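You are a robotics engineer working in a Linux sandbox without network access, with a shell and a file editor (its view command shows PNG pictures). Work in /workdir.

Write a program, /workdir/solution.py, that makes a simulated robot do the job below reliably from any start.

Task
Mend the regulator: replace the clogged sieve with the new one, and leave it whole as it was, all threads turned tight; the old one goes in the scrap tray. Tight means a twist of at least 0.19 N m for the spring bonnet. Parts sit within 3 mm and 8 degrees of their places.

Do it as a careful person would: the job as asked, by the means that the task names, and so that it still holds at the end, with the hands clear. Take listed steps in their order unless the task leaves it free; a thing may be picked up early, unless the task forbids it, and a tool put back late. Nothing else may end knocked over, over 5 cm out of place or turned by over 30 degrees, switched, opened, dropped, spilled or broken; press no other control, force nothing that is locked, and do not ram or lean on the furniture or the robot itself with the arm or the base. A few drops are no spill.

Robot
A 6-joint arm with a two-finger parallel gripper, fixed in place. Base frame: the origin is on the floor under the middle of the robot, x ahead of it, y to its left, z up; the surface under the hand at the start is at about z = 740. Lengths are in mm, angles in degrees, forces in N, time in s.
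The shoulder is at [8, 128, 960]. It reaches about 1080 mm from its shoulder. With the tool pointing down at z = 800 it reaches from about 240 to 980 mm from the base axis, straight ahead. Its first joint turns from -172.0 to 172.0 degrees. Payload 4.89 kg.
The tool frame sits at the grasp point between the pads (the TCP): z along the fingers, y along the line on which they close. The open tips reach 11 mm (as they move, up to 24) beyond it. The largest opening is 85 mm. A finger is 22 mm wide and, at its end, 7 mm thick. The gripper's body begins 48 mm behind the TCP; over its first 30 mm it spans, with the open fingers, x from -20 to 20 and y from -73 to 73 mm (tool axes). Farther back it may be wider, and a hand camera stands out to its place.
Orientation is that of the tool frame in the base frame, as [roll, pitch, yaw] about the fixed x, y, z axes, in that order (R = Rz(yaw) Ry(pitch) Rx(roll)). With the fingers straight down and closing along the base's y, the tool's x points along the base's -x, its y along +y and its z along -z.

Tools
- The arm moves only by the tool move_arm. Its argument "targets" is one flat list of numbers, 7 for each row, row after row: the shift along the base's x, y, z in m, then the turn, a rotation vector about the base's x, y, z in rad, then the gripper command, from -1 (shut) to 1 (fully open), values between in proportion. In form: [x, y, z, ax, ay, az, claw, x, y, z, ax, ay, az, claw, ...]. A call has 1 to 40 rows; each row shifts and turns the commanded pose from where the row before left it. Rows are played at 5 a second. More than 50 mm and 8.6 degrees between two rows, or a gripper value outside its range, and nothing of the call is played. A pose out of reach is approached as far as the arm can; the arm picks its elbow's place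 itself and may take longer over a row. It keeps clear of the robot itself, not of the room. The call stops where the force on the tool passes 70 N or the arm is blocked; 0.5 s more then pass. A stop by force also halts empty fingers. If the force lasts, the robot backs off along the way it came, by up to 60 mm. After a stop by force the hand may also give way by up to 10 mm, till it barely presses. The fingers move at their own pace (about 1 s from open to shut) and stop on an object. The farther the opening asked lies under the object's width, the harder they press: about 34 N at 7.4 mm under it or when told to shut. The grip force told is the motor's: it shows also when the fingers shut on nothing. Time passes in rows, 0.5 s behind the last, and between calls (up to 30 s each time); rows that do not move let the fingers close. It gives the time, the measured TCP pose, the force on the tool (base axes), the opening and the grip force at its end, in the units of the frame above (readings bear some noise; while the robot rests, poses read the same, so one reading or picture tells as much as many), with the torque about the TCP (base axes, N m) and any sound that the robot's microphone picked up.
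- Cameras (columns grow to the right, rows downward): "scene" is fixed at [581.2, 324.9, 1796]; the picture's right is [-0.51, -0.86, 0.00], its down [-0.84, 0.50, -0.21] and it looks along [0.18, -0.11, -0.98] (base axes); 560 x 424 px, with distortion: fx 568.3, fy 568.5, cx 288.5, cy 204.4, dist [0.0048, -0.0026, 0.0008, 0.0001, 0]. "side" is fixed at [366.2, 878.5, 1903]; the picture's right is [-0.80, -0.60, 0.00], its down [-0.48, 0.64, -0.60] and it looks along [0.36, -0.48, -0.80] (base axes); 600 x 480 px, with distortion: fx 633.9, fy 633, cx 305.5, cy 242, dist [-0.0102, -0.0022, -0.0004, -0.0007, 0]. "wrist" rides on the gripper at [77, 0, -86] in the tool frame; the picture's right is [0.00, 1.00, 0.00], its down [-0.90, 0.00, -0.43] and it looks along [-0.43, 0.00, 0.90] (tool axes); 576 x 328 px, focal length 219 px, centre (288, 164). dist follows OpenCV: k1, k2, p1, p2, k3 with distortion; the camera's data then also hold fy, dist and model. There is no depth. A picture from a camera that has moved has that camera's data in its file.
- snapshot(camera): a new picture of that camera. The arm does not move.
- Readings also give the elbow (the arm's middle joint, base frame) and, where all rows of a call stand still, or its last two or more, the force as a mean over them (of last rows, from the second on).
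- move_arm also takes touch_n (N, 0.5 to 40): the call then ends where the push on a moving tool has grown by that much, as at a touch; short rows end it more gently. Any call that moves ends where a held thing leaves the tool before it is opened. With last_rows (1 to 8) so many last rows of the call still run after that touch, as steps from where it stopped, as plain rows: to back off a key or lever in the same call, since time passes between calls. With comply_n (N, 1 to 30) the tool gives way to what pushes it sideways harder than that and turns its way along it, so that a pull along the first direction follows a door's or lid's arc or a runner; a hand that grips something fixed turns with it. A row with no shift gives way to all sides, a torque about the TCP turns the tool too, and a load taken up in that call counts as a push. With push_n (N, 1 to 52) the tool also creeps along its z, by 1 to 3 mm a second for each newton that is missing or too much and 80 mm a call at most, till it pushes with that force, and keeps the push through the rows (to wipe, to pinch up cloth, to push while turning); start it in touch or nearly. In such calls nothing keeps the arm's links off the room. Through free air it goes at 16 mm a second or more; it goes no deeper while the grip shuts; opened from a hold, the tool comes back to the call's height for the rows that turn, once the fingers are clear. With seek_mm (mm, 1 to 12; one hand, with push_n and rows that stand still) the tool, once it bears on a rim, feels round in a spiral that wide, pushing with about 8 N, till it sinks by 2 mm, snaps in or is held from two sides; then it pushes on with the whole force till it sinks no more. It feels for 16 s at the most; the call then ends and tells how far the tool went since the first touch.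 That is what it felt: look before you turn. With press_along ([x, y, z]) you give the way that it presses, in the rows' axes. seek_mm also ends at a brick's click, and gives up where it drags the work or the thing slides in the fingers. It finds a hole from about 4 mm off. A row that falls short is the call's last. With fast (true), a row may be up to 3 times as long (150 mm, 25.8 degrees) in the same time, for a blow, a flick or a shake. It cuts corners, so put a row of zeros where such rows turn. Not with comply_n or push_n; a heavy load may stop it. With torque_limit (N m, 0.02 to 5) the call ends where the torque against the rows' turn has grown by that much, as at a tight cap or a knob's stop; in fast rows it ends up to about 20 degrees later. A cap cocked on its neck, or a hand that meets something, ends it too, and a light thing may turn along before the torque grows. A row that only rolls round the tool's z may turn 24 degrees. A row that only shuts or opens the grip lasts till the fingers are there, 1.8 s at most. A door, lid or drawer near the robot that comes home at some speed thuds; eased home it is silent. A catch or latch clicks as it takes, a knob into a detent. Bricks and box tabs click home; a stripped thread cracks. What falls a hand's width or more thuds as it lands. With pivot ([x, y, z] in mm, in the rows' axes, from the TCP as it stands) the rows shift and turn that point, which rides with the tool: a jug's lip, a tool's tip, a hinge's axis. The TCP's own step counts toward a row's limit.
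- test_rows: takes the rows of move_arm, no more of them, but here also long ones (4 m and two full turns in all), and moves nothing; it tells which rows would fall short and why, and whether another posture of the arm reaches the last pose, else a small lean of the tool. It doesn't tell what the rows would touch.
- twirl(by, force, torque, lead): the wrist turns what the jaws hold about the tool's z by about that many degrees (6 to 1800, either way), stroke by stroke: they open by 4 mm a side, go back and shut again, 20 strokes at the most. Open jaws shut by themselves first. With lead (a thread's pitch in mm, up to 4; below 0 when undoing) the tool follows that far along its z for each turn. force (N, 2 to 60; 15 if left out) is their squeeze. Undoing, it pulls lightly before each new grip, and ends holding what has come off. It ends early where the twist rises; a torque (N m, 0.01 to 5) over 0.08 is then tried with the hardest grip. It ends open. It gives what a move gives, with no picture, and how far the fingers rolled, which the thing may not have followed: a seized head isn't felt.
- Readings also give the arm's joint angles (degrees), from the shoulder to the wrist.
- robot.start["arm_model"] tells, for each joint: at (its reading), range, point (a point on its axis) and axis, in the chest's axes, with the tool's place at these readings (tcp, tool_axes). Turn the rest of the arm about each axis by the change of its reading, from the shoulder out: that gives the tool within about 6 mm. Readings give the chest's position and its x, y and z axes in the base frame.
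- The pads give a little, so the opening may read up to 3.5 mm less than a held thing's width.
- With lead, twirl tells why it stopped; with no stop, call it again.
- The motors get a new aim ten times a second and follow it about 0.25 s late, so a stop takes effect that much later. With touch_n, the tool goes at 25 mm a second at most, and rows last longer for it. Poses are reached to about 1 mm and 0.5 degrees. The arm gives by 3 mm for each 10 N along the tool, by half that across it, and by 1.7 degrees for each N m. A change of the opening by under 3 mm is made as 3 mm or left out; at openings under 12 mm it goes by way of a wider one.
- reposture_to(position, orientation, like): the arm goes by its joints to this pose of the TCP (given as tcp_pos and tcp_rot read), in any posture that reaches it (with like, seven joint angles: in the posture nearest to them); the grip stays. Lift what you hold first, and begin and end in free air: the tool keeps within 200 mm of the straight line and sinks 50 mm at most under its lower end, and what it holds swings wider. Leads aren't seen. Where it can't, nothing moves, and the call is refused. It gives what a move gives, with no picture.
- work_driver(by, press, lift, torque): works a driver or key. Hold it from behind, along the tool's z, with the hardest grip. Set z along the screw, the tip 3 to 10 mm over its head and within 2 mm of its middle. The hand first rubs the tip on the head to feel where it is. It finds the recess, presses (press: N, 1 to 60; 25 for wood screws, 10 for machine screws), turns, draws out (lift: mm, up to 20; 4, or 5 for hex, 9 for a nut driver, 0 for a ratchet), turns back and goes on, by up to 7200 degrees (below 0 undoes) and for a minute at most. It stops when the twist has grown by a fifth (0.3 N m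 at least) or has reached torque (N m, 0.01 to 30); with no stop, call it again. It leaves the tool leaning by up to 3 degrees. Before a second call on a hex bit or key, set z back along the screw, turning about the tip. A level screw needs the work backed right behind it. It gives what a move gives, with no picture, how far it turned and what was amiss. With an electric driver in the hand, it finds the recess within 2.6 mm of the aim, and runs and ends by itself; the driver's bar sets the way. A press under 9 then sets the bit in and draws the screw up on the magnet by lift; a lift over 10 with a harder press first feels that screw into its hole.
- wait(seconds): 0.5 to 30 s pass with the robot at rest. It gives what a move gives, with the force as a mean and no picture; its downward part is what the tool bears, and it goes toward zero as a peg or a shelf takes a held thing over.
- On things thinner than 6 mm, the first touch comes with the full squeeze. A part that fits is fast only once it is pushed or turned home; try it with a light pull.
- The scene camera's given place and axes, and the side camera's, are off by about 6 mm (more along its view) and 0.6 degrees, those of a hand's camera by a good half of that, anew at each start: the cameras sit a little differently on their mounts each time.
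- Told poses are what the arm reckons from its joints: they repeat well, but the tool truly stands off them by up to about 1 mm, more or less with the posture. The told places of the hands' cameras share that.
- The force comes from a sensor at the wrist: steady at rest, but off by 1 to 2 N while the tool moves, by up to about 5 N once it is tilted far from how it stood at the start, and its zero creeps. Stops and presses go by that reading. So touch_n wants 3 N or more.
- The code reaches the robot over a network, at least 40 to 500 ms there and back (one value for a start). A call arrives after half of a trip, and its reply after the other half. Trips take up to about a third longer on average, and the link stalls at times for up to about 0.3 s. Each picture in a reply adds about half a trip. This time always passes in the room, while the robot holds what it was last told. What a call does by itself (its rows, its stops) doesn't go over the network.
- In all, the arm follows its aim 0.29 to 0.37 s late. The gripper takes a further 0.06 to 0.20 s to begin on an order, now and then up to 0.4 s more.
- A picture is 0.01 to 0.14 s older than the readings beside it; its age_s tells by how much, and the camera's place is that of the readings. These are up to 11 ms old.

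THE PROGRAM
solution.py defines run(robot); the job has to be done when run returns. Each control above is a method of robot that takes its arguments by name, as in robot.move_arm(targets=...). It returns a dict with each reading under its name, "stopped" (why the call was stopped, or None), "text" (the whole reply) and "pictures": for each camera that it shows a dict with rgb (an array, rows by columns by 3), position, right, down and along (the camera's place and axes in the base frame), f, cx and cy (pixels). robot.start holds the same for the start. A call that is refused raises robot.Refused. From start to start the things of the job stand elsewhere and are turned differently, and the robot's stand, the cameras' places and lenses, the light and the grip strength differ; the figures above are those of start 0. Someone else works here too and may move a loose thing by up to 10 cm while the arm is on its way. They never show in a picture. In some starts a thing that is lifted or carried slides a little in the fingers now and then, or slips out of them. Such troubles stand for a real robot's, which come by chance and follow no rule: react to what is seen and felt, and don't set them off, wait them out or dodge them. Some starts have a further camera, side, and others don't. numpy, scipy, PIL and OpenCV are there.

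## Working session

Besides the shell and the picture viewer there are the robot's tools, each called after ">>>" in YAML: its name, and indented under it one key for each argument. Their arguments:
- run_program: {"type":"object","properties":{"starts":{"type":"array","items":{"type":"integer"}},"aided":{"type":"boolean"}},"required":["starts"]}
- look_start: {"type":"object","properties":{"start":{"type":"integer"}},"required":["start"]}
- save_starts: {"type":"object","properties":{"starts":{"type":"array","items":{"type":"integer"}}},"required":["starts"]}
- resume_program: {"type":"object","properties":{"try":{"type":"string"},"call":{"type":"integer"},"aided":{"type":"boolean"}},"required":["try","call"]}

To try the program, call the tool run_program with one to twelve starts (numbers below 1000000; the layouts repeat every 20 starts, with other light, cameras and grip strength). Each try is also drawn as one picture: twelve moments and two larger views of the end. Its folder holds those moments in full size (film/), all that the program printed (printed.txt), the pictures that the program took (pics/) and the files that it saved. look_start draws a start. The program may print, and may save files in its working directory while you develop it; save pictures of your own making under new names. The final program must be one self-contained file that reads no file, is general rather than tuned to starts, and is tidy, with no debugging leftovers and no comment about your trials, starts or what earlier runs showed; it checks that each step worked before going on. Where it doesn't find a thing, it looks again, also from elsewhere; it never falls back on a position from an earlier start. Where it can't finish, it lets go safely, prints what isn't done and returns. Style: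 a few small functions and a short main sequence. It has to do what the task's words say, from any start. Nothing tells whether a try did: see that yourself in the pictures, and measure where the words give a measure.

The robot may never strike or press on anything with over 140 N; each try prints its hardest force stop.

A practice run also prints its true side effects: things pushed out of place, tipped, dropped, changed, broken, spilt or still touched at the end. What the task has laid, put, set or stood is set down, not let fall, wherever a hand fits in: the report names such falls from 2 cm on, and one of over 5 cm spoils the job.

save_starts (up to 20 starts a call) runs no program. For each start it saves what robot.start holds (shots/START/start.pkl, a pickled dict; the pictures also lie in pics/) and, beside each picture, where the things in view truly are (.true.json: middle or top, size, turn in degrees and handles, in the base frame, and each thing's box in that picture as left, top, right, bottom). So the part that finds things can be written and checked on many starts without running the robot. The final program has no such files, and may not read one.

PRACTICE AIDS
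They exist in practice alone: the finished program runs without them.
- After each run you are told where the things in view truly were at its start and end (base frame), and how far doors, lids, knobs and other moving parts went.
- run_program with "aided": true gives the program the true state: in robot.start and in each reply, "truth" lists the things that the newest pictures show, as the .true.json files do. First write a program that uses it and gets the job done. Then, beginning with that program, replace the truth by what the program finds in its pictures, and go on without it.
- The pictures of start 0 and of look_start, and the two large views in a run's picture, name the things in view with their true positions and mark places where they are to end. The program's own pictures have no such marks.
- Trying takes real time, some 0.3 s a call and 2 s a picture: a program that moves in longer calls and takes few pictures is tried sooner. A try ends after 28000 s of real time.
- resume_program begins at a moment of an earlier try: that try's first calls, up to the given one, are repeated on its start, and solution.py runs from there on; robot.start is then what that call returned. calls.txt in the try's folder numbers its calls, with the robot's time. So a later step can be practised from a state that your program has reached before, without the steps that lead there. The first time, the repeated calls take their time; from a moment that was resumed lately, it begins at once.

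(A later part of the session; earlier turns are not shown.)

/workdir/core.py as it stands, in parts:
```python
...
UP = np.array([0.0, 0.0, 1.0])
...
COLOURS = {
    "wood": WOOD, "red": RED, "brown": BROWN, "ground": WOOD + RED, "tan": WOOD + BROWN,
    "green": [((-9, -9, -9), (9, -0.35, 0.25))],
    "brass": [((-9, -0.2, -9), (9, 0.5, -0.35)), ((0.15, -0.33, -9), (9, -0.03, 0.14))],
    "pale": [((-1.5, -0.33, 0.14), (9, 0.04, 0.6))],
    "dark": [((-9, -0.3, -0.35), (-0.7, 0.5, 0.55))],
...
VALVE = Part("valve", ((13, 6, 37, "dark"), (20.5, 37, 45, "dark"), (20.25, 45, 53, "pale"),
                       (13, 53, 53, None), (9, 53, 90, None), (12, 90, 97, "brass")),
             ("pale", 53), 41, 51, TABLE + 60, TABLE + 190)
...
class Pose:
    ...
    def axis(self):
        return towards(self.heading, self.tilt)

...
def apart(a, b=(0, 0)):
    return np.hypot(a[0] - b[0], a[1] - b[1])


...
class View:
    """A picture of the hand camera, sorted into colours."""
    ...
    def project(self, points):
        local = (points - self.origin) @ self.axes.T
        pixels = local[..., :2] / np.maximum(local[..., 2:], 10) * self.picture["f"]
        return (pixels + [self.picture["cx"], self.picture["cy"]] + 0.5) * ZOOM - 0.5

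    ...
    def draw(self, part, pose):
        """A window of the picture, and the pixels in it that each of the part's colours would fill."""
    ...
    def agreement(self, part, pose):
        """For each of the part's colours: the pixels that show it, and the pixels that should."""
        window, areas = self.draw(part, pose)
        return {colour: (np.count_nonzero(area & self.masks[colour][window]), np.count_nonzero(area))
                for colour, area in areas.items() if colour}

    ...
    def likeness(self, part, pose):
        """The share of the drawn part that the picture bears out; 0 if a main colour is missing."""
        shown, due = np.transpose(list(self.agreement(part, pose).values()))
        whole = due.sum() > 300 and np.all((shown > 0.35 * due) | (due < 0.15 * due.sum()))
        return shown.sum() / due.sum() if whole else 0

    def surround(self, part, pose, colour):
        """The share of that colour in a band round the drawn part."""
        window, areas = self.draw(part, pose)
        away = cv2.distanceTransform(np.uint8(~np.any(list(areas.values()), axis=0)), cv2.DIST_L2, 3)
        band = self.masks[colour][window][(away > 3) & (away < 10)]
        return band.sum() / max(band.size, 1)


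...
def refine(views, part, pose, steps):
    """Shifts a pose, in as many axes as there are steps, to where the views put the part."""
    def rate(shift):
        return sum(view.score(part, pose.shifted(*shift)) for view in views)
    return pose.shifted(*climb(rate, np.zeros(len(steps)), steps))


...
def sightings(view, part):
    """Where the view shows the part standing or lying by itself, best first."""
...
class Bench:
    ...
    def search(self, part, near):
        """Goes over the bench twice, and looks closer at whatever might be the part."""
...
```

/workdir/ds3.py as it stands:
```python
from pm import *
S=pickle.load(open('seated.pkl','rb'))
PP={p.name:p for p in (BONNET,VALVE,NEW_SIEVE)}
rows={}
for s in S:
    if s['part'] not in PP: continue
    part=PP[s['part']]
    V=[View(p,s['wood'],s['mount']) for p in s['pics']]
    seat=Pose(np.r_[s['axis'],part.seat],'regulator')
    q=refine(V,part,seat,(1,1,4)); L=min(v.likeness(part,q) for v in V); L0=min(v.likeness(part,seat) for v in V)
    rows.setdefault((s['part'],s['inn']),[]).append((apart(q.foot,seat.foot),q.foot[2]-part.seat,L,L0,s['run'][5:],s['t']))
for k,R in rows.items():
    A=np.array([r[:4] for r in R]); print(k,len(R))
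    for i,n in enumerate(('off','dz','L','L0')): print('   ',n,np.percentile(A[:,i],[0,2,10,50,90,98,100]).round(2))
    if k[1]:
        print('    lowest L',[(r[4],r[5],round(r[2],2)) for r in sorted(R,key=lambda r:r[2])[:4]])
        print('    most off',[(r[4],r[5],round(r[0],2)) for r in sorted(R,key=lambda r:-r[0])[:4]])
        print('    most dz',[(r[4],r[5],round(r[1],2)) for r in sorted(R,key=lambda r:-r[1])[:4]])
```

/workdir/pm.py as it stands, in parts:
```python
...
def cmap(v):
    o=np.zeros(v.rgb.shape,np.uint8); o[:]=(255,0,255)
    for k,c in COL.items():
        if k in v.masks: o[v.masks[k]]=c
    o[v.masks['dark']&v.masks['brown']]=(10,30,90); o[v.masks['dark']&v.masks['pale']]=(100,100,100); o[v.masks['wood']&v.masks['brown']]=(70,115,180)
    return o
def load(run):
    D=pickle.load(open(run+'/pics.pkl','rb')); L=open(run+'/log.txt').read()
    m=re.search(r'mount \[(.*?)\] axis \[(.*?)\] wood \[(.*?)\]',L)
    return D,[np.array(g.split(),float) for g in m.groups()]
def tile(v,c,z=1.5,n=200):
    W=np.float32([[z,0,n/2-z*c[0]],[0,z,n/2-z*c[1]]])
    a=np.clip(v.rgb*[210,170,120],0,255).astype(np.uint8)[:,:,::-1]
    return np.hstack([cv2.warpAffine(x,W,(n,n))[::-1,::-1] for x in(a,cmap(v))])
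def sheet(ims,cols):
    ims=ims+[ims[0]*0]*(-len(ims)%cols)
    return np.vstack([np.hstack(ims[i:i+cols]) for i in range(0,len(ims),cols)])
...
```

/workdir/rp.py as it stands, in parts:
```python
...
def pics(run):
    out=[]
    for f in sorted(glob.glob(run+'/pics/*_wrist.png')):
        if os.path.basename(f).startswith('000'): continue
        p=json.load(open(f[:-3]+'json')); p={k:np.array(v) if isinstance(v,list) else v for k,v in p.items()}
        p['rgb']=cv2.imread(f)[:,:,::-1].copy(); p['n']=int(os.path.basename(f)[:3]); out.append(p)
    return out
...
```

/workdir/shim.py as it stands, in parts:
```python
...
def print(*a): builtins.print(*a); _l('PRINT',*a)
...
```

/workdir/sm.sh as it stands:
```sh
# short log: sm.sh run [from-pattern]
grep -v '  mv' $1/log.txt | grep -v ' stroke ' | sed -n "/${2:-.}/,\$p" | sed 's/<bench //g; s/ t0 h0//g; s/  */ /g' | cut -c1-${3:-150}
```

View /workdir/m.png

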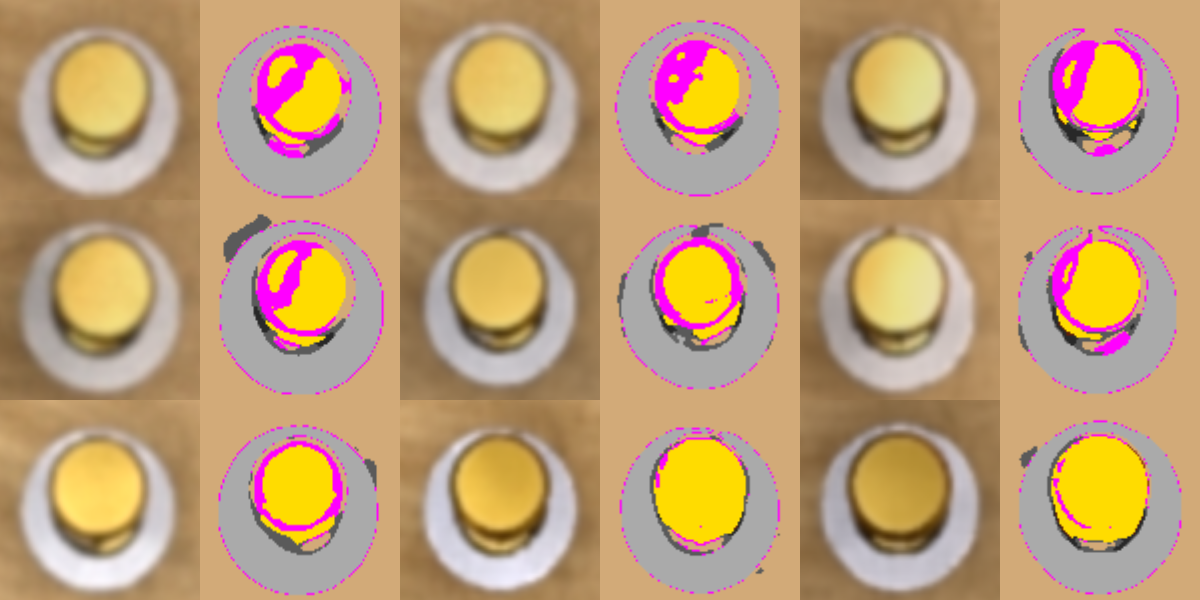

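```bash
cd /workdir && cat > lv2.py <<'EOF'
from pm import *
import glob
R=[]
for f in sorted(glob.glob('runs/0[23]*/log.txt')):
    run=f[:-8]
    if run[5:8] not in('025','026','027','031','032','033'): continue
    L=[re.search(r'confirm valve <.*> (\d+)\.\d+ -> <bench \[(.*?)\] t0 .* L ([\d.]+) pic (\d+)',l) for l in open(f)]
    L=[m for m in L if m]
    if not L: continue
    D,(mount,axis,wood)=load(run)
    for m in L: R.append((run,D[int(m[4])]['pic'],wood,mount,np.array(m[2].split(),float)))
    if run.endswith('033_start138'): R.append((run,D[26]['pic'],wood,mount,np.array([534.5,75.5,740])))
pickle.dump(R,open('valves.pkl','wb'))
T=[]
for run,pic,wood,mount,foot in R:
    v=View(pic,wood,mount); w,a=v.draw(VALVE,Pose(foot)); t=np.log((v.rgb[w]+.04)/1.04); t=np.dstack([t[...,1],t[...,0]-t[...,1],t[...,2]-t[...,1]])
    m=cv2.erode(np.uint8(a['brass']),np.ones((13,13)))>0
    T.append(t[m&~v.masks['brass'][w]])
T=np.vstack(T); print(len(T)); print(np.percentile(T,[1,5,25,50,75,95,99],axis=0).round(2))
EOF
python3 lv2.py; cat > lv3.py <<'EOF'
from pm import *
import core
R=pickle.load(open('valves.pkl','rb'))
for name,extra in (('now',[]),('a',[((-0.3,-0.33,-9),(9,0.3,-0.2))]),('b',[((0,-0.33,-9),(9,0.3,-0.12))]),('c',[((-0.1,-0.33,-9),(9,0.3,-0.15))])):
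    old=list(COLOURS['brass']); COLOURS['brass']=old+extra
    L=[];B=[];E=[];W=[]
    for run,pic,wood,mount,foot in R:
        v=View(pic,wood,mount); q=refine([v],VALVE,Pose(foot),(8,8)); L.append(v.likeness(VALVE,q)); a,b=v.agreement(VALVE,q)['brass']; B.append(a/b); E.append(apart(q.foot,foot))
        W.append((v.masks['brass']&v.masks['wood']).sum()/v.masks['wood'].sum())
    print(name,'L',np.percentile(L,[0,2,10,50]).round(2),'brass',np.percentile(B,[0,2,10,50]).round(2),'shift',np.percentile(E,[50,100]).round(1),'wood as brass',np.percentile(W,[50,100]).round(3))
    COLOURS['brass']=old
EOF
python3 lv3.py
```

```text
4031
[[-0.13 -0.13 -0.35]
 [-0.   -0.09 -0.35]
 [ 0.1  -0.04 -0.34]
 [ 0.13 -0.03 -0.32]
 [ 0.15 -0.02 -0.3 ]
 [ 0.22 -0.01 -0.22]
 [ 0.26 -0.   -0.1 ]]
now L [0.67 0.69 0.77 0.82] brass [nan nan nan nan] shift [0.  1.8] wood as brass [0.016 0.297]
a L [0.75 0.79 0.84 0.87] brass [nan nan nan nan] shift [0.  1.8] wood as brass [0.016 0.297]
b L [0.75 0.78 0.82 0.85] brass [nan nan nan nan] shift [0.  1.8] wood as brass [0.016 0.297]
c L [0.75 0.79 0.83 0.86] brass [nan nan nan nan] shift [0.  1.8] wood as brass [0.016 0.298]/workdir/lv3.py:8: RuntimeWarning: invalid value encountered in scalar divide
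  v=View(pic,wood,mount); q=refine([v],VALVE,Pose(foot),(8,8)); L.append(v.likeness(VALVE,q)); a,b=v.agreement(VALVE,q)['brass']; B.append(a/b); E.append(apart(q.foot,foot))
```

```bash
cd /workdir && python3 - <<'EOF'
s=open('core.py').read()
a='''    "brass": [((-9, -0.2, -9), (9, 0.5, -0.35)), ((0.15, -0.33, -9), (9, -0.03, 0.14))],
'''
b='''    "brass": [((-9, -0.2, -9), (9, 0.5, -0.35)), ((-0.3, -0.33, -9), (9, 0.3, -0.2)),
              ((0.15, -0.33, -9), (9, -0.03, 0.14))],
'''
assert a in s
open('core.py','w').write(s.replace(a,b))
EOF
cat > lv4.py <<'EOF'
from pm import *
D,(mount,axis,wood)=load('runs/033_start138')
i=min(range(len(D)),key=lambda i:abs(D[i]['t']-251.4)); v=View(D[i]['pic'],wood,mount)
q=refine([v],VALVE,Pose(np.array([534.,76,740])),(8,8)); print(i,q.foot,v.likeness(VALVE,q),v.agreement(VALVE,q),[p.foot for p in sightings(v,VALVE)])
ims=[tile(v,v.project(q.foot+70*UP),2)]
for run,idx,xy in (('031_start121',(33,34),(526,228)),('033_start130',(33,),(490,264)),('033_start137',(37,38),(590,508))):
    D,(mount,axis,wood)=load('runs/'+run)
    for i in idx:
        v=View(D[i]['pic'],wood,mount); ims.append(tile(v,v.project(np.r_[xy,765.]),1))
cv2.imwrite('m.png',sheet(ims,3))
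EOF
python3 lv4.py; python3 ds3.py | grep -A4 "('valve'"
```

```text
24 [534.5  76.5 740. ] 0.7146129180027485 {'dark': (np.int64(0), np.int64(48)), 'pale': (np.int64(1944), np.int64(1948)), 'brass': (np.int64(1176), np.int64(2370))} [array([534.5,  76.5, 740. ])]
('valve', True) 154
    off [0.   0.03 0.13 0.43 1.04 1.31 1.52]
    dz [-2.   -1.99 -1.   -0.25  0.12  1.    1.75]
    L [0.86 0.86 0.88 0.9  0.92 0.93 0.93]
    L0 [0.85 0.86 0.87 0.89 0.91 0.91 0.91]
--
('valve', False) 6
    off [0.31 0.33 0.4  1.17 1.57 1.61 1.63]
    dz [-60.12 -59.91 -59.06 -57.5  -56.25 -56.05 -56.  ]
    L [0. 0. 0. 0. 0. 0. 0.]
    L0 [0. 0. 0. 0. 0. 0. 0.]
```

View /workdir/m.png

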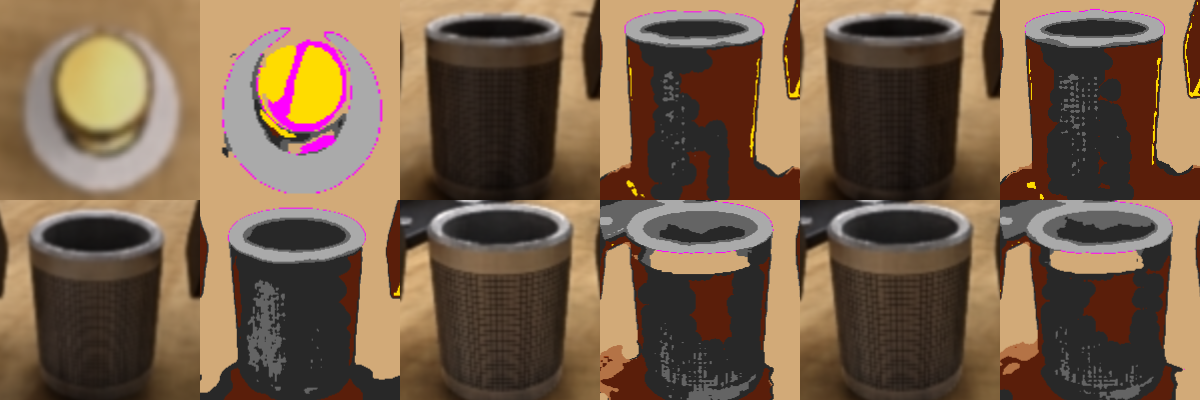

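```bash
cd /workdir && cat > lv3.py <<'EOF'
from pm import *
import dataclasses
R=[r for r in pickle.load(open('valves.pkl','rb')) if not (r[0].endswith('138') and r[4][1]==75.5)]
D,(mount,axis,wood)=load('runs/033_start138'); R.append(('138',D[24]['pic'],wood,mount,np.array([534.5,75.5,740])))
V2=dataclasses.replace(VALVE,shape=VALVE.shape[:-1]+((12,90,97,None),(10.5,97,97,'brass')))
ex=[((-0.3,-0.33,-9),(9,-0.09,0.14))]
for name,extra,part in (('now',[],VALVE),('box',ex,VALVE),('disc',[],V2),('both',ex,V2)):
    old=list(COLOURS['brass']); COLOURS['brass']=old+extra
    L=[];B=[];E=[]
    for run,pic,wood,mount,foot in R:
        v=View(pic,wood,mount); q=refine([v],part,Pose(foot+[3,-3,0]),(8,8)); L.append(v.likeness(part,q)); a,b=v.agreement(part,q)['brass']; B.append(a/b); E.append(apart(q.foot,foot))
    print(name,'L',np.percentile(L,[0,2,10,50]).round(2),'brass',np.percentile(B,[0,2,10,50]).round(2),'shift',np.percentile(E,[50,100]).round(1))
    COLOURS['brass']=old
EOF
python3 lv3.py
```

```text
now L [0.71 0.8  0.84 0.87] brass [0.5  0.57 0.71 0.79] shift [0. 2.]
box L [0.82 0.84 0.85 0.88] brass [0.69 0.7  0.74 0.79] shift [0.4 1.6]
disc L [0.82 0.89 0.94 0.98] brass [0.65 0.75 0.91 0.98] shift [0.5 2. ]
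both L [0.93 0.94 0.96 0.98] brass [0.85 0.89 0.94 0.98] shift [0.6 1.5]
```

```bash
cd /workdir && python3 - <<'EOF'
s=open('core.py').read()
def rep(a,b):
    global s
    assert s.count(a)==1,a
    s=s.replace(a,b)
rep('''              ((0.15, -0.33, -9), (9, -0.03, 0.14))],''','''              ((-0.3, -0.33, -9), (9, -0.09, 0.14)), ((0.15, -0.33, -9), (9, -0.03, 0.14))],''')
rep('''(13, 53, 53, None), (9, 53, 90, None), (12, 90, 97, "brass")),''','''(13, 53, 53, None), (9, 53, 90, None), (12, 90, 97, None), (10.5, 97, 97, "brass")),''')
open('core.py','w').write(s)
EOF
python3 ds3.py | grep -A4 "('valve'"
cat > lv5.py <<'EOF'
from pm import *
import glob
n=bad=miss=tot=0
for run in sorted(glob.glob('runs/03[13]_*')):
    D,(mount,axis,wood)=load(run)
    park=[np.array(m[1].split(),float) for m in (re.search(r'confirm valve .*-> <bench \[(.*?)\]',l) for l in open(run+'/log.txt')) if m]
    for d in D[::2]:
        if d['pic']['position'][2]<1000: continue
        v=View(d['pic'],wood,mount); n+=1
        for q in sightings(v,VALVE):
            if min(apart(q.foot,p) for p in park)>15: bad+=1; print(run[5:],round(d['t']),q.foot.round(),round(v.likeness(VALVE,q),2),round(v.surround(VALVE,q,'ground'),2),'axis',axis.round(),[np.round(t['centre'][:2]) for t in d['truth'] if t['name']=='new sieve'])
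            else: tot+=1
print(n,'views',tot,'true',bad,'other')
EOF
python3 lv5.py | tail -25; cat core.py shim.py > solution.py
```

```text
('valve', True) 154
    off [0.   0.06 0.12 0.5  1.1  1.51 1.68]
    dz [-0.5  -0.25  0.    0.    1.    1.49  2.  ]
    L [0.94 0.95 0.95 0.97 0.98 0.98 0.98]
    L0 [0.9  0.92 0.94 0.96 0.97 0.98 0.98]
--
('valve', False) 6
    off [0.4  0.41 0.46 0.56 1.43 2.   2.14]
    dz [-72.   -71.95 -71.75 -66.   -61.12 -61.02 -61.  ]
    L [0. 0. 0. 0. 0. 0. 0.]
    L0 [0. 0. 0. 0. 0. 0. 0.]
031_start118 283 [744. 290. 740.] 0.71 0.92 axis [680. 190.] [array([751., 296.])]
031_start123 15 [722. 340. 740.] 0.71 0.53 axis [680. 290.] [array([539., 440.])]
033_start131 14 [516. 396. 740.] 0.77 0.67 axis [680. 389.] [array([516., 395.])]
033_start136 20 [718. 410. 740.] 0.77 0.47 axis [680. 440.] [array([573., 682.])]
033_start139 18 [723. 446. 740.] 0.68 0.49 axis [680. 390.] [array([442., 423.])]
033_start139 171 [720. 430. 740.] 0.68 0.56 axis [680. 390.] [array([442., 423.])]
446 views 82 true 6 other
```

>>> run_program:
  starts: [320,303,315,400,401,402,403,404,405,406,407,408]
  aided: true

```text
start 320: the program ran to its end; ended at 606 s after 253 calls; force stops 0; side effects: none; picture: runs/036_start320/film.png
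truly, at the start (base frame, mm): new sieve middle [849.0, 489.0, 762.0], turned -90.0 degrees; spring bonnet middle [780.0, 290.0, 865.0], turned -90.0 degrees; scrap top [750.0, 10.0, 744.0], turned -90.0 degrees
truly, at the end (base frame, mm): new sieve middle [780.0, 290.0, 814.0], turned 157.0 degrees; spring bonnet middle [780.0, 290.0, 865.0], turned -88.0 degrees; clogged sieve middle [751.0, 12.0, 766.0], turned -90.0 degrees; scrap top [750.0, 10.0, 744.0], turned -90.0 degrees; scrap tray middle [750.0, 10.0, 755.0], turned -90.0 degrees; yellow parts bin middle [1070.0, -190.0, 770.0], turned -90.0 degrees
The regulator is mended.

start 303: the program ran to its end; ended at 520 s after 244 calls; force stops 0; side effects: none; picture: runs/036_start303/film.png
truly, at the start (base frame, mm): new sieve middle [539.0, 440.0, 762.0], turned -80.0 degrees; spring bonnet middle [680.0, 290.0, 865.0], turned -90.0 degrees; scrap top [650.0, 10.0, 744.0], turned -90.0 degrees; scrap tray middle [650.0, 10.0, 755.0], turned -90.0 degrees
truly, at the end (base frame, mm): new sieve middle [680.0, 290.0, 814.0], turned -81.0 degrees; spring bonnet middle [680.0, 290.0, 865.0], turned -90.0 degrees; clogged sieve middle [651.0, 12.0, 766.0], turned -90.0 degrees; scrap top [650.0, 10.0, 744.0], turned -90.0 degrees; scrap tray middle [650.0, 10.0, 755.0], turned -90.0 degrees; yellow parts bin middle [970.0, -190.0, 770.0], turned -90.0 degrees; regulator leaflet middle [919.0, 371.0, 873.0], turned -102.0 degrees
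The regulator is mended.

start 315: the program ran to its end; ended at 725 s after 279 calls; force stops 0; side effects: none; picture: runs/036_start315/film.png
truly, at the start (base frame, mm): new sieve middle [789.0, 584.0, 762.0], turned -143.0 degrees; spring bonnet middle [680.0, 440.0, 865.0], turned -90.0 degrees; scrap top [650.0, 160.0, 744.0], turned -90.0 degrees; scrap tray middle [650.0, 160.0, 755.0], turned -90.0 degrees
truly, at the end (base frame, mm): new sieve middle [680.0, 440.0, 814.0], turned 135.0 degrees; valve cartridge middle [533.0, 552.0, 770.0], turned -92.0 degrees; slip ring middle [533.0, 551.0, 789.0], turned -96.0 degrees; valve spring middle [533.0, 552.0, 808.0], turned -92.0 degrees; spring plate middle [533.0, 554.0, 835.0], turned -81.0 degrees; spring bonnet middle [537.0, 439.0, 792.0], turned -90.0 degrees; clogged sieve middle [650.0, 160.0, 766.0], turned -90.0 degrees; scrap top [650.0, 160.0, 744.0], turned -90.0 degrees
Trying again: stopped in row 11: the held thing left the tool; the commanded pose is now the measured one.
Trying again: stopped in row 35: the force on the tool changed by as much as was asked; the commanded pose now lies on the row's line, as far along as the tool got.
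Trying again: stopped in row 35: the force on the tool changed by as much as was asked; the commanded pose now lies on the row's line, as far along as the tool got.
Trying again: stopped in row 35: the force on the tool changed by as much as was asked; the commanded pose now lies on the row's line, as far along as the tool got.
Trying again: stopped in row 35: the force on the tool changed by as much as was asked; the commanded pose now lies on the row's line, as far along as the tool got.
Trying again: stopped in row 35: the force on the tool changed by as much as was asked; the commanded pose now lies on the row's line, as far along as the tool got.
Trying again: stopped in row 35: the force on the tool changed by as much as was asked; the commanded pose now lies on the row's line, as far along as the tool got.
Could not put back the valve: the valve would not go to the regulator.
Trying again: stopped in row 35: the force on the tool changed by as much as was asked; the commanded pose now lies on the row's line, as far along as the tool got.
Trying again: stopped in row 35: the force on the tool changed by as much as was asked; the commanded pose now lies on the row's line, as far along as the tool got.
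Trying again: stopped in row 35: the force on the tool changed by as much as was asked; the commanded pose now lies on the row's line, as far along as the tool got.
Trying again: stopped in row 35: the force on the tool changed by as much as was asked; the commanded pose now lies on the row's line, as far along as the tool got.
Trying again: stopped in row 35: the force on the tool changed by as much as was asked; the commanded pose now lies on the row's line, as far along as the tool got.
Trying again: stopped in row 36: the force on the tool changed by as much as was asked; the commanded pose now lies on the row's line, as far along as the tool got.
Trying again: stopped in row 35: the force on the tool changed by as much as was asked; the commanded pose now lies on the row's line, as far along as the tool got.
Could not put back the valve: the valve would not go to the regulator.
Not done: put back the valve, screw the bonnet on tight, see that the clogged sieve is still in the tray.

start 400: the program ran to its end; ended at 506 s after 248 calls; force stops 0; side effects: none; picture: runs/036_start400/film.png
truly, at the start (base frame, mm): new sieve middle [849.0, 489.0, 762.0], turned -90.0 degrees; spring bonnet middle [780.0, 290.0, 865.0], turned -90.0 degrees; scrap top [750.0, 10.0, 744.0], turned -90.0 degrees
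truly, at the end (base frame, mm): new sieve middle [780.0, 290.0, 814.0], turned 160.0 degrees; spring bonnet middle [780.0, 290.0, 865.0], turned -88.0 degrees; clogged sieve middle [751.0, 11.0, 766.0], turned -90.0 degrees; scrap top [750.0, 10.0, 744.0], turned -90.0 degrees; scrap tray middle [750.0, 10.0, 755.0], turned -90.0 degrees; yellow parts bin middle [1070.0, -190.0, 770.0], turned -90.0 degrees
The regulator is mended.

start 401: the program ran to its end; ended at 314 s after 154 calls; force stops 0; side effects: none; picture: runs/036_start401/film.png
truly, at the start (base frame, mm): new sieve middle [737.0, 724.0, 762.0], turned -175.0 degrees; spring bonnet middle [730.0, 440.0, 865.0], turned -90.0 degrees; scrap top [700.0, 160.0, 744.0], turned -90.0 degrees; scrap tray middle [700.0, 160.0, 755.0], turned -90.0 degrees
truly, at the end (base frame, mm): 
Could not find the regulator: the regulator is not to be seen.
Could not find the new sieve: the new sieve is not to be seen.
Could not find the new sieve: the new sieve is not to be seen.
Not done: find the new sieve, take off the bonnet, lift out the valve, scrap the clogged sieve, put in the new sieve, put back the valve, screw the bonnet on tight, see that the clogged sieve is still in the tray.

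start 402: the program ran to its end; ended at 479 s after 232 calls; force stops 0; side effects: none; picture: runs/036_start402/film.png
truly, at the start (base frame, mm): new sieve middle [634.0, 567.0, 762.0], turned -115.0 degrees; spring bonnet middle [680.0, 390.0, 865.0], turned -90.0 degrees; scrap top [650.0, 110.0, 744.0], turned -90.0 degrees; scrap tray middle [650.0, 110.0, 755.0], turned -90.0 degrees
truly, at the end (base frame, mm): new sieve middle [680.0, 390.0, 814.0], turned -113.0 degrees; spring bonnet middle [680.0, 390.0, 865.0], turned -87.0 degrees; clogged sieve middle [650.0, 110.0, 766.0], turned -90.0 degrees; scrap top [650.0, 110.0, 744.0], turned -90.0 degrees; scrap tray middle [650.0, 110.0, 755.0], turned -90.0 degrees; yellow parts bin middle [970.0, -90.0, 770.0], turned -90.0 degrees
The regulator is mended.

start 403: the program ran to its end; ended at 456 s after 233 calls; force stops 0; side effects: none; picture: runs/036_start403/film.png
truly, at the start (base frame, mm): new sieve middle [539.0, 440.0, 762.0], turned -80.0 degrees; spring bonnet middle [680.0, 290.0, 865.0], turned -90.0 degrees; scrap top [650.0, 10.0, 744.0], turned -90.0 degrees; scrap tray middle [650.0, 10.0, 755.0], turned -90.0 degrees
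truly, at the end (base frame, mm): new sieve middle [680.0, 290.0, 814.0], turned -81.0 degrees; spring bonnet middle [680.0, 290.0, 865.0], turned -89.0 degrees; clogged sieve middle [649.0, 11.0, 766.0], turned -90.0 degrees; scrap top [650.0, 10.0, 744.0], turned -90.0 degrees; scrap tray middle [650.0, 10.0, 755.0], turned -90.0 degrees; yellow parts bin middle [970.0, -190.0, 770.0], turned -90.0 degrees; regulator leaflet middle [919.0, 371.0, 873.0], turned -102.0 degrees
The regulator is mended.

start 404: the program ran to its end; ended at 467 s after 232 calls; force stops 0; side effects: none; picture: runs/036_start404/film.png
truly, at the start (base frame, mm): new sieve middle [688.0, 526.0, 762.0], turned -65.0 degrees; spring bonnet middle [730.0, 390.0, 865.0], turned -90.0 degrees; scrap top [700.0, 110.0, 744.0], turned -90.0 degrees; scrap tray middle [700.0, 110.0, 755.0], turned -90.0 degrees
truly, at the end (base frame, mm): new sieve middle [731.0, 390.0, 814.0], turned -67.0 degrees; spring bonnet middle [730.0, 390.0, 865.0], turned -90.0 degrees; clogged sieve middle [698.0, 110.0, 766.0], turned -90.0 degrees; scrap top [700.0, 110.0, 744.0], turned -90.0 degrees; scrap tray middle [700.0, 110.0, 755.0], turned -90.0 degrees; regulator leaflet middle [947.0, 415.0, 873.0], turned -103.0 degrees; yellow parts bin middle [1020.0, -90.0, 770.0], turned -90.0 degrees
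The regulator is mended.

start 405: the program ran to its end; ended at 522 s after 252 calls; force stops 0; side effects: none; picture: runs/036_start405/film.png
truly, at the start (base frame, mm): new sieve middle [712.0, 624.0, 762.0], turned 141.0 degrees; spring bonnet middle [730.0, 390.0, 865.0], turned -90.0 degrees; scrap top [700.0, 110.0, 744.0], turned -90.0 degrees; scrap tray middle [700.0, 110.0, 755.0], turned -90.0 degrees
truly, at the end (base frame, mm): new sieve middle [730.0, 391.0, 814.0], turned 26.0 degrees; spring bonnet middle [730.0, 390.0, 865.0], turned -89.0 degrees; clogged sieve middle [701.0, 111.0, 766.0], turned -90.0 degrees; scrap top [700.0, 110.0, 744.0], turned -90.0 degrees; scrap tray middle [700.0, 110.0, 755.0], turned -90.0 degrees; regulator leaflet middle [971.0, 370.0, 873.0], turned -73.0 degrees; yellow parts bin middle [1020.0, -90.0, 770.0], turned -90.0 degrees
The regulator is mended.

start 406: the program ran to its end; ended at 506 s after 248 calls; force stops 0; side effects: none; picture: runs/036_start406/film.png
truly, at the start (base frame, mm): new sieve middle [483.0, 246.0, 762.0], turned -130.0 degrees; spring bonnet middle [680.0, 290.0, 865.0], turned -90.0 degrees; scrap top [650.0, 10.0, 744.0], turned -90.0 degrees; scrap tray middle [650.0, 10.0, 755.0], turned -90.0 degrees
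truly, at the end (base frame, mm): new sieve middle [680.0, 290.0, 814.0], turned -134.0 degrees; spring bonnet middle [680.0, 290.0, 865.0], turned -89.0 degrees; clogged sieve middle [651.0, 12.0, 766.0], turned -90.0 degrees; scrap top [650.0, 10.0, 744.0], turned -90.0 degrees; scrap tray middle [650.0, 10.0, 755.0], turned -90.0 degrees; yellow parts bin middle [970.0, -190.0, 770.0], turned -90.0 degrees; regulator leaflet middle [909.0, 362.0, 873.0], turned -82.0 degrees
The regulator is mended.

start 407: the program ran to its end; ended at 530 s after 248 calls; force stops 0; side effects: none; picture: runs/036_start407/film.png
truly, at the start (base frame, mm): new sieve middle [766.0, 602.0, 762.0], turned -114.0 degrees; spring bonnet middle [730.0, 290.0, 865.0], turned -90.0 degrees; scrap top [700.0, 10.0, 744.0], turned -90.0 degrees
truly, at the end (base frame, mm): new sieve middle [731.0, 290.0, 814.0], turned 154.0 degrees; spring bonnet middle [730.0, 290.0, 865.0], turned -88.0 degrees; clogged sieve middle [699.0, 13.0, 766.0], turned -90.0 degrees; scrap top [700.0, 10.0, 744.0], turned -90.0 degrees; scrap tray middle [700.0, 10.0, 755.0], turned -90.0 degrees; yellow parts bin middle [1020.0, -190.0, 770.0], turned -90.0 degrees
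The regulator is mended.

start 408: the program ran to its end; ended at 565 s after 262 calls; force stops 0; side effects: none; picture: runs/036_start408/film.png
truly, at the start (base frame, mm): new sieve middle [573.0, 696.0, 762.0], turned 85.0 degrees; spring bonnet middle [780.0, 340.0, 865.0], turned -90.0 degrees; scrap top [750.0, 60.0, 744.0], turned -90.0 degrees; scrap tray middle [750.0, 60.0, 755.0], turned -90.0 degrees
truly, at the end (base frame, mm): new sieve middle [780.0, 340.0, 814.0], turned -47.0 degrees; spring bonnet middle [780.0, 340.0, 865.0], turned -88.0 degrees; clogged sieve middle [750.0, 60.0, 766.0], turned -90.0 degrees; scrap top [750.0, 60.0, 744.0], turned -90.0 degrees; scrap tray middle [750.0, 60.0, 755.0], turned -90.0 degrees; regulator leaflet middle [1023.0, 337.0, 873.0], turned -77.0 degrees; yellow parts bin middle [1070.0, -140.0, 770.0], turned -90.0 degrees
The regulator is mended.
```

```bash
cd /workdir && ./sm.sh runs/036_start401 . 170 | head -30; echo; ./sm.sh runs/036_start315 "set_down valve" 170 | head -42; python3 -c "
import pickle,cv2,numpy as np
D=pickle.load(open('runs/036_start401/pics.pkl','rb')); print(len(D),[(d['t'],d['pic']['position'].round().tolist()) for d in D[:3]],np.median(D[0]['pic']['rgb'][:130,100:-100],axis=(0,1)))
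cv2.imwrite('m.png',np.vstack([np.hstack([D[i]['pic']['rgb'][:,:,::-1] for i in r]) for r in ((0,1),(2,3))]))"
```

```text
 35.1 #24 measure_regulator [731. 436.5 813. ]> TROUBLE the views of the knob disagree
PRINT Could not find the regulator: the regulator is not to be seen.
 104.8 #63 measure_regulator [730.5 436.8 813. ]> -> None mount [ 1.73 -1.14 2.59 0.29 0.08 0.31] axis [730.4 439.74] wood [250. 189. 123.]
 133.0 #76 confirm new sieve [694. 360. 740.]> 1100.00 -> None 
 136.2 #78 confirm new sieve [694. 510. 740.]> 1100.00 -> None 
 171.8 #94 confirm new sieve [703. 520.8 740. ]> 1100.00 -> None 
 181.8 #98 confirm new sieve [739.8 719. 740. ]> 1100.00 -> None 
 191.5 #102 confirm new sieve [695.2 509. 740. ]> 1100.00 -> None 
 207.8 #110 confirm new sieve [ 324. -223. 740.]> 1100.00 -> None 
 212.6 #112 search new sieve [730.4 439.7] TROUBLE the new sieve is not to be seen
PRINT Could not find the new sieve: the new sieve is not to be seen.
 258.4 #131 confirm new sieve [ 323. -221.5 740. ]> 1100.00 -> None 
 292.9 #145 confirm new sieve [694.2 508. 740. ]> 1100.00 -> None 
 311.0 #153 search new sieve [730.4 439.7] TROUBLE the new sieve is not to be seen
PRINT Could not find the new sieve: the new sieve is not to be seen.
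PRINT Not done: find the new sieve, take off the bonnet, lift out the valve, scrap the clogged sieve, put in the new sieve, put back the valve, screw the bonnet on tight,
cpu 34.509723468000004

 259.1 #121 set_down valve [533.8 556. 791. ] 0 0.00 bench -> None high 0.1 off [0.8 0.3]
 260.6 #123 astray valve [534. 556. 740.]> -> [0.8 0.4] share 0.95 pic 24
 267.4 #126 confirm valve [534. 556. 740.]> 960.00 -> [534. 555. 740.]> L 0.99 pic 25 ERR [-1. -1. 0.] tilt 0
 276.5 #131 seated clogged sieve -> <regulator [680. 439.1 792. ]> L 0.98 pic 27 ERR [ 0. -0.9 0. ] tilt 0
 284.7 #136 find_tray -> [649.7 159.9 744. ] 
 315.4 #144 set_down clogged sieve [650.2 159.9 801.6] 0 0.00 tray -> None high 0.1 off [0.6 0.4]
 316.8 #146 astray clogged sieve <tray [649.7 159.9 744. ]> -> [0.5 0.6] share 0.91 pic 30
 322.2 #149 confirm clogged sieve <tray [649.7 159.9 744. ]> 960.00 -> <tray [651. 159.5 744. ]> L 0.99 pic 31 ERR [ 1. -0.5 0. ] tilt 0
 327.4 #151 confirm new sieve [788.2 582.5 740. ]> 960.00 -> [788.2 582.8 740. ]> L 0.97 pic 32 ERR [-0.8 -1.2 0. ] tilt 0
 333.4 #154 free_spot -> [506. 308. 740.] 
 369.1 #162 set_down new sieve [505.9 308.4 783.8] -68.67 30.00 bench -> None high 0.3 off [0.8 1.3]
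 370.5 #164 astray new sieve [506. 308. 740.]> -> [2.8 0.9] share 0.40 pic 34
 378.6 #167 confirm new sieve [506. 308. 740.]> 960.00 -> [506. 308.2 740. ]> L 1.00 pic 35 ERR [-1. -0.8 0. ] tilt 0
 390.3 #170 astray new sieve [506. 308.2 740. ]> -> [inf inf] share 0.00 pic 36
 390.3 #170 reach_for new sieve [506. 308.2 740. ]> 0 0 TROUBLE the new sieve is no longer where it was
PRINT Trying again: the new sieve is no longer where it was.
 396.7 #173 confirm new sieve [506. 308.2 740. ]> 960.00 -> None 
 406.1 #178 seated new sieve -> None 
 415.8 #183 confirm new sieve [503. 221. 740.]> 1100.00 -> [502. 222.2 740. ]> L 0.99 pic 41 ERR [-1. -0.8 0. ] tilt 0
 420.6 #186 confirm new sieve [502. 222.2 740. ]> 960.00 -> [503. 222.5 740. ]> L 1.00 pic 42 ERR [ 0. -0.5 0. ] tilt 0
 420.6 #186 search new sieve [506. 308.2 740. ] -> [503. 222.5 740. ]> L 1.00 pic 42 ERR [ 0. -0.5 0. ] tilt 0
 431.4 #189 astray new sieve [503. 222.5 740. ]> -> [0.4 0.9] share 0.93 pic 43
 449.3 #194 set_down new sieve [680.2 439.2 842.3] 30 0.00 regulator -> None high 6.1 off [0.3 0.2]
 451.1 #196 astray new sieve <regulator [680. 439.1 792. ]> -> [0.6 0.8] share 0.97 pic 44
 463.2 #202 seated new sieve -> <regulator [680. 438.7 793.4]> L 0.98 pic 46 ERR [ 0. -1.3 1.4] tilt 0
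 468.1 #205 confirm valve [534. 555. 740.]> 960.00 -> [534.2 554.8 740. ]> L 0.99 pic 47 ERR [-0.8 -1.2 0. ] tilt 0
 479.6 #208 astray valve [534.2 554.8 740. ]> -> [0.6 0.9] share 0.96 pic 48
 485.6 #210 set_down valve [680.3 439.1 850. ] 0 0.00 regulator TROUBLE stopped in row 11: the held thing left the tool; the commanded pose is now the measured one
PRINT Trying again: stopped in row 11: the held thing left the tool; the commanded pose is now the measured one.
 491.1 #214 confirm valve [534.2 554.8 740. ]> 960.00 -> [533.5 550.5 740. ]> L 0.96 pic 49 ERR [ 0.5 -1.5 0. ] tilt 0
 501.9 #216 reach_for valve [533.5 550.5 740. ]> 30 0 TROUBLE stopped in row 35: the force on the tool changed by as much as was asked; the commanded pose now lies on the
PRINT Trying again: stopped in row 35: the force on the tool changed by as much as was asked; the commanded pose now lies on the row's line, as far along as the tool got.
 507.7 #219 confirm valve [533.5 550.5 740. ]> 960.00 -> [532.8 550. 740. ]> L 0.95 pic 50 ERR [-0.2 -2. 0. ] tilt 0
 520.1 #221 reach_for valve [532.8 550. 740. ]> -30 0 TROUBLE stopped in row 35: the force on the tool changed by as much as was asked; the commanded pose now lies on the
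PRINT Trying again: stopped in row 35: the force on the tool changed by as much as was asked; the commanded pose now lies on the row's line, as far along as the tool got.
 526.9 #224 confirm valve [532.8 550. 740. ]> 960.00 -> [533. 550.5 740. ]> L 0.95 pic 51 ERR [ 0. -1.5 0. ] tilt 0
 537.5 #226 reach_for valve [533. 550.5 740. ]> 60 0 TROUBLE stopped in row 35: the force on the tool changed by as much as was asked; the commanded pose now lies on the 
PRINT Trying again: stopped in row 35: the force on the tool changed by as much as was asked; the commanded pose now lies on the row's line, as far along as the tool got.
 542.4 #229 confirm valve [533. 550.5 740. ]> 960.00 -> [533. 550.5 740. ]> L 0.96 pic 52 ERR [ 0. -1.5 0. ] tilt 0
 555.5 #231 reach_for valve [533. 550.5 740. ]> -60 0 TROUBLE stopped in row 35: the force on the tool changed by as much as was asked; the commanded pose now lies on the
PRINT Trying again: stopped in row 35: the force on the tool changed by as much as was asked; the commanded pose now lies on the row's line, as far along as the tool got.
 563.1 #234 confirm valve [533. 550.5 740. ]> 960.00 -> [532.5 550. 740. ]> L 0.95 pic 53 ERR [-0.5 -2. 0. ] tilt 0
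71 [(4.2, [612.0, 321.0, 1186.0]), (7.0, [665.0, 397.0, 1185.0]), (10.8, [639.0, 382.0, 1125.0])] [250. 189. 123.]
```

View /workdir/m.png

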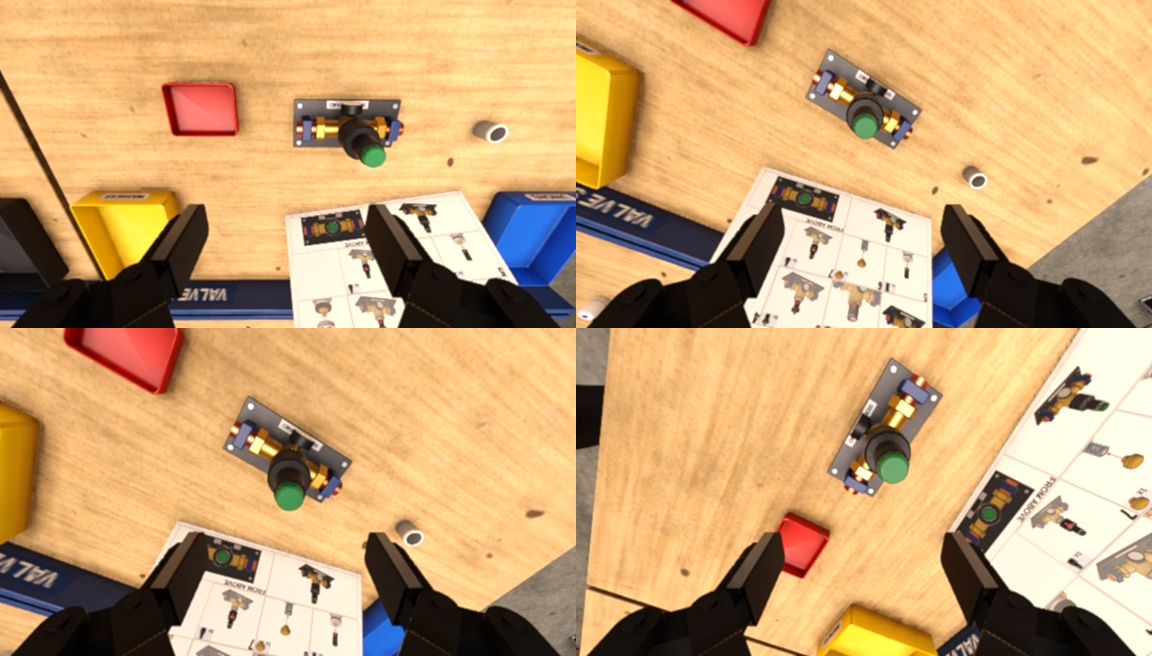

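```bash
cd /workdir && grep -A14 " 479.6 #208" runs/036_start315/log.txt | cut -c1-200; grep -B1 "reach_for valve" runs/036_start315/log.txt | grep mv | cut -c1-150 | head -6; cat > b1.py <<'EOF'
from pm import *
D,(mount,axis,wood)=load('runs/036_start401')
ims=[]
for i in (0,1):
    v=View(D[i]['pic'],wood,mount); ims.append(cv2.resize(cmap(v),None,fx=.5,fy=.5,interpolation=0))
top=np.hstack(ims)
D2,(mount2,axis2,wood2)=load('runs/036_start315')
T=[]
for i in (47,48,49,50):
    v=View(D2[i]['pic'],wood2,mount2); T.append(tile(v,v.project(np.array([533,552,815.])),1.5 if i!=48 else .6,288)[:,:288])
cv2.imwrite('m.png',np.vstack([top,np.hstack(T)]))
for i in (47,49,52): print([(t['name'],t['centre'],t.get('tilt')) for t in D2[i]['truth'] if 'valve' in t['name'] or 'plate' in t['name'] or 'ring' in t['name'].split()])
EOF
python3 b1.py
```

```text
 479.6 #208 astray valve <bench [534.2 554.8 740. ] t0 h0> -> [0.6 0.9] share 0.96 pic 48
      mv 482.5 ok [534.5, 555.3, 790.0] d [0.  0.  0.4] y0 l0.0 w 40.7 g 38.6 F [0.0, 0.1, 0.4] T 0.02 j7 38.6  
      mv 485.6 NO [534.3, 555.1, 930.5] d [-0.2 -0.2  0.5] y0 l0.1 w 31.9 g 0.1 F [0.0, 0.0, 0.4] T 0.03 j7 38.6  stopped in row 11: the held thing left the tool; the commanded pose is
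 485.6 #210 set_down valve [680.3 439.1 850. ] 0 0.00 regulator TROUBLE stopped in row 11: the held thing left the tool; the commanded pose is now the measured one
      mv 487.0 ok [534.4, 555.2, 930.4] d [ 0.1  0.1 -0.1] y0 l0.1 w 61.1 g 0.1 F [0.0, 0.2, 0.2] T 0.01 j7 38.8  
      mv 488.6 ok [534.3, 555.1, 959.8] d [-0.1 -0.1 -0.2] y0 l0.1 w 61.1 g 0.0 F [-0.2, 0.4, -0.2] T -0.01 j7 38.8  
PRINT Trying again: stopped in row 11: the held thing left the tool; the commanded pose is now the measured one.
      mv 491.1 ok [568.8, 591.2, 960.3] d [-0.1  0.4  0.3] y46 l0.0 w 85.3 g 0.1 F [0.2, 0.0, 0.3] T 0.03 j7 -6.7  
 491.1 #214 confirm valve <bench [534.2 554.8 740. ] t0 h0> 960.00 -> <bench [533.5 550.5 740. ] t0 h0> L 0.96 pic 49 ERR [ 0.5 -1.5  0. ] tilt 0
      mv 493.9 ok [533.2, 550.4, 959.5] d [-0.3 -0.1 -0.5] y30 l0.0 w 61.1 g 0.0 F [0.1, 0.5, 0.5] T 0.0 j7 8.5  
      mv 501.9 NO [534.0, 551.0, 800.3] d [0.5 0.5 9.3] y30 l0.1 w 61.1 g 0.1 F [-0.2, 0.3, 1.9] T 0.01 j7 8.4 {'touch_n': 8} stopped in row 35: the force on the tool changed by as much as was ask
 501.9 #216 reach_for valve <bench [533.5 550.5 740. ] t0 h0> 30 0 TROUBLE stopped in row 35: the force on the tool changed by as much as was asked; the commanded pose now lies on the row's line, as f
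      mv 505.3 ok [533.3, 550.6, 959.6] d [-0.7 -0.4 -0.4] y30 l0.1 w 61.1 g 0.0 F [0.1, 0.2, -0.1] T 0.0 j7 8.4  
PRINT Trying again: stopped in row 35: the force on the tool changed by as much as was asked; the commanded pose now lies on the row's line, as far along as the tool got.
      mv 507.7 ok [568.6, 586.3, 959.6] d [ 0.3 -0.1 -0.4] y46 l0.0 w 85.3 g 0.0 F [-0.1, 0.2, 0.4] T 0.0 j7 -6.5  
      mv 501.9 NO [534.0, 551.0, 800.3] d [0.5 0.5 9.3] y30 l0.1 w 61.1 g 0.1 F [-0.2, 0.3, 1.9] T 0.01 j7 8.4 {'touch_n': 8} stopped in row 35: the f
      mv 520.1 NO [532.4, 549.7, 800.3] d [-0.4 -0.3  9.3] y-30 l0.1 w 61.1 g 0.0 F [-0.2, 0.3, 2.5] T 0.02 j7 68.8 {'touch_n': 8} stopped in row 35: 
      mv 537.5 NO [533.2, 550.6, 800.5] d [0.2 0.1 9.5] y60 l0.1 w 61.1 g 0.1 F [0.0, 0.4, 2.3] T 0.01 j7 -21.4 {'touch_n': 8} stopped in row 35: the 
      mv 555.5 NO [534.0, 550.9, 800.3] d [1.  0.4 9.3] y-60 l0.2 w 61.1 g 0.1 F [0.1, 0.5, 1.9] T 0.0 j7 98.5 {'touch_n': 8} stopped in row 35: the f
      mv 574.8 NO [533.1, 550.2, 800.2] d [0.6 0.2 9.2] y-0 l-0.0 w 61.1 g 0.2 F [-0.1, 0.4, 2.0] T 0.0 j7 38.9 {'touch_n': 8} stopped in row 35: the 
      mv 591.6 NO [532.7, 549.9, 800.3] d [ 0.5 -0.1  9.3] y30 l0.2 w 61.1 g 0.2 F [-0.5, 0.1, 2.3] T 0.0 j7 8.9 {'touch_n': 8} stopped in row 35: the
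[('valve cartridge', [535.0, 556.0, 770.0], 0), ('slip ring', [535.0, 556.0, 789.0], 0), ('spring plate', [535.0, 556.0, 828.0], 0)]
[('valve cartridge', [533.0, 552.0, 770.0], 0), ('slip ring', [533.0, 551.0, 789.0], 0), ('spring plate', [533.0, 554.0, 835.0], 48)]
[('valve cartridge', [533.0, 552.0, 770.0], 0), ('slip ring', [533.0, 551.0, 789.0], 0), ('spring plate', [533.0, 554.0, 835.0], 47)]
```

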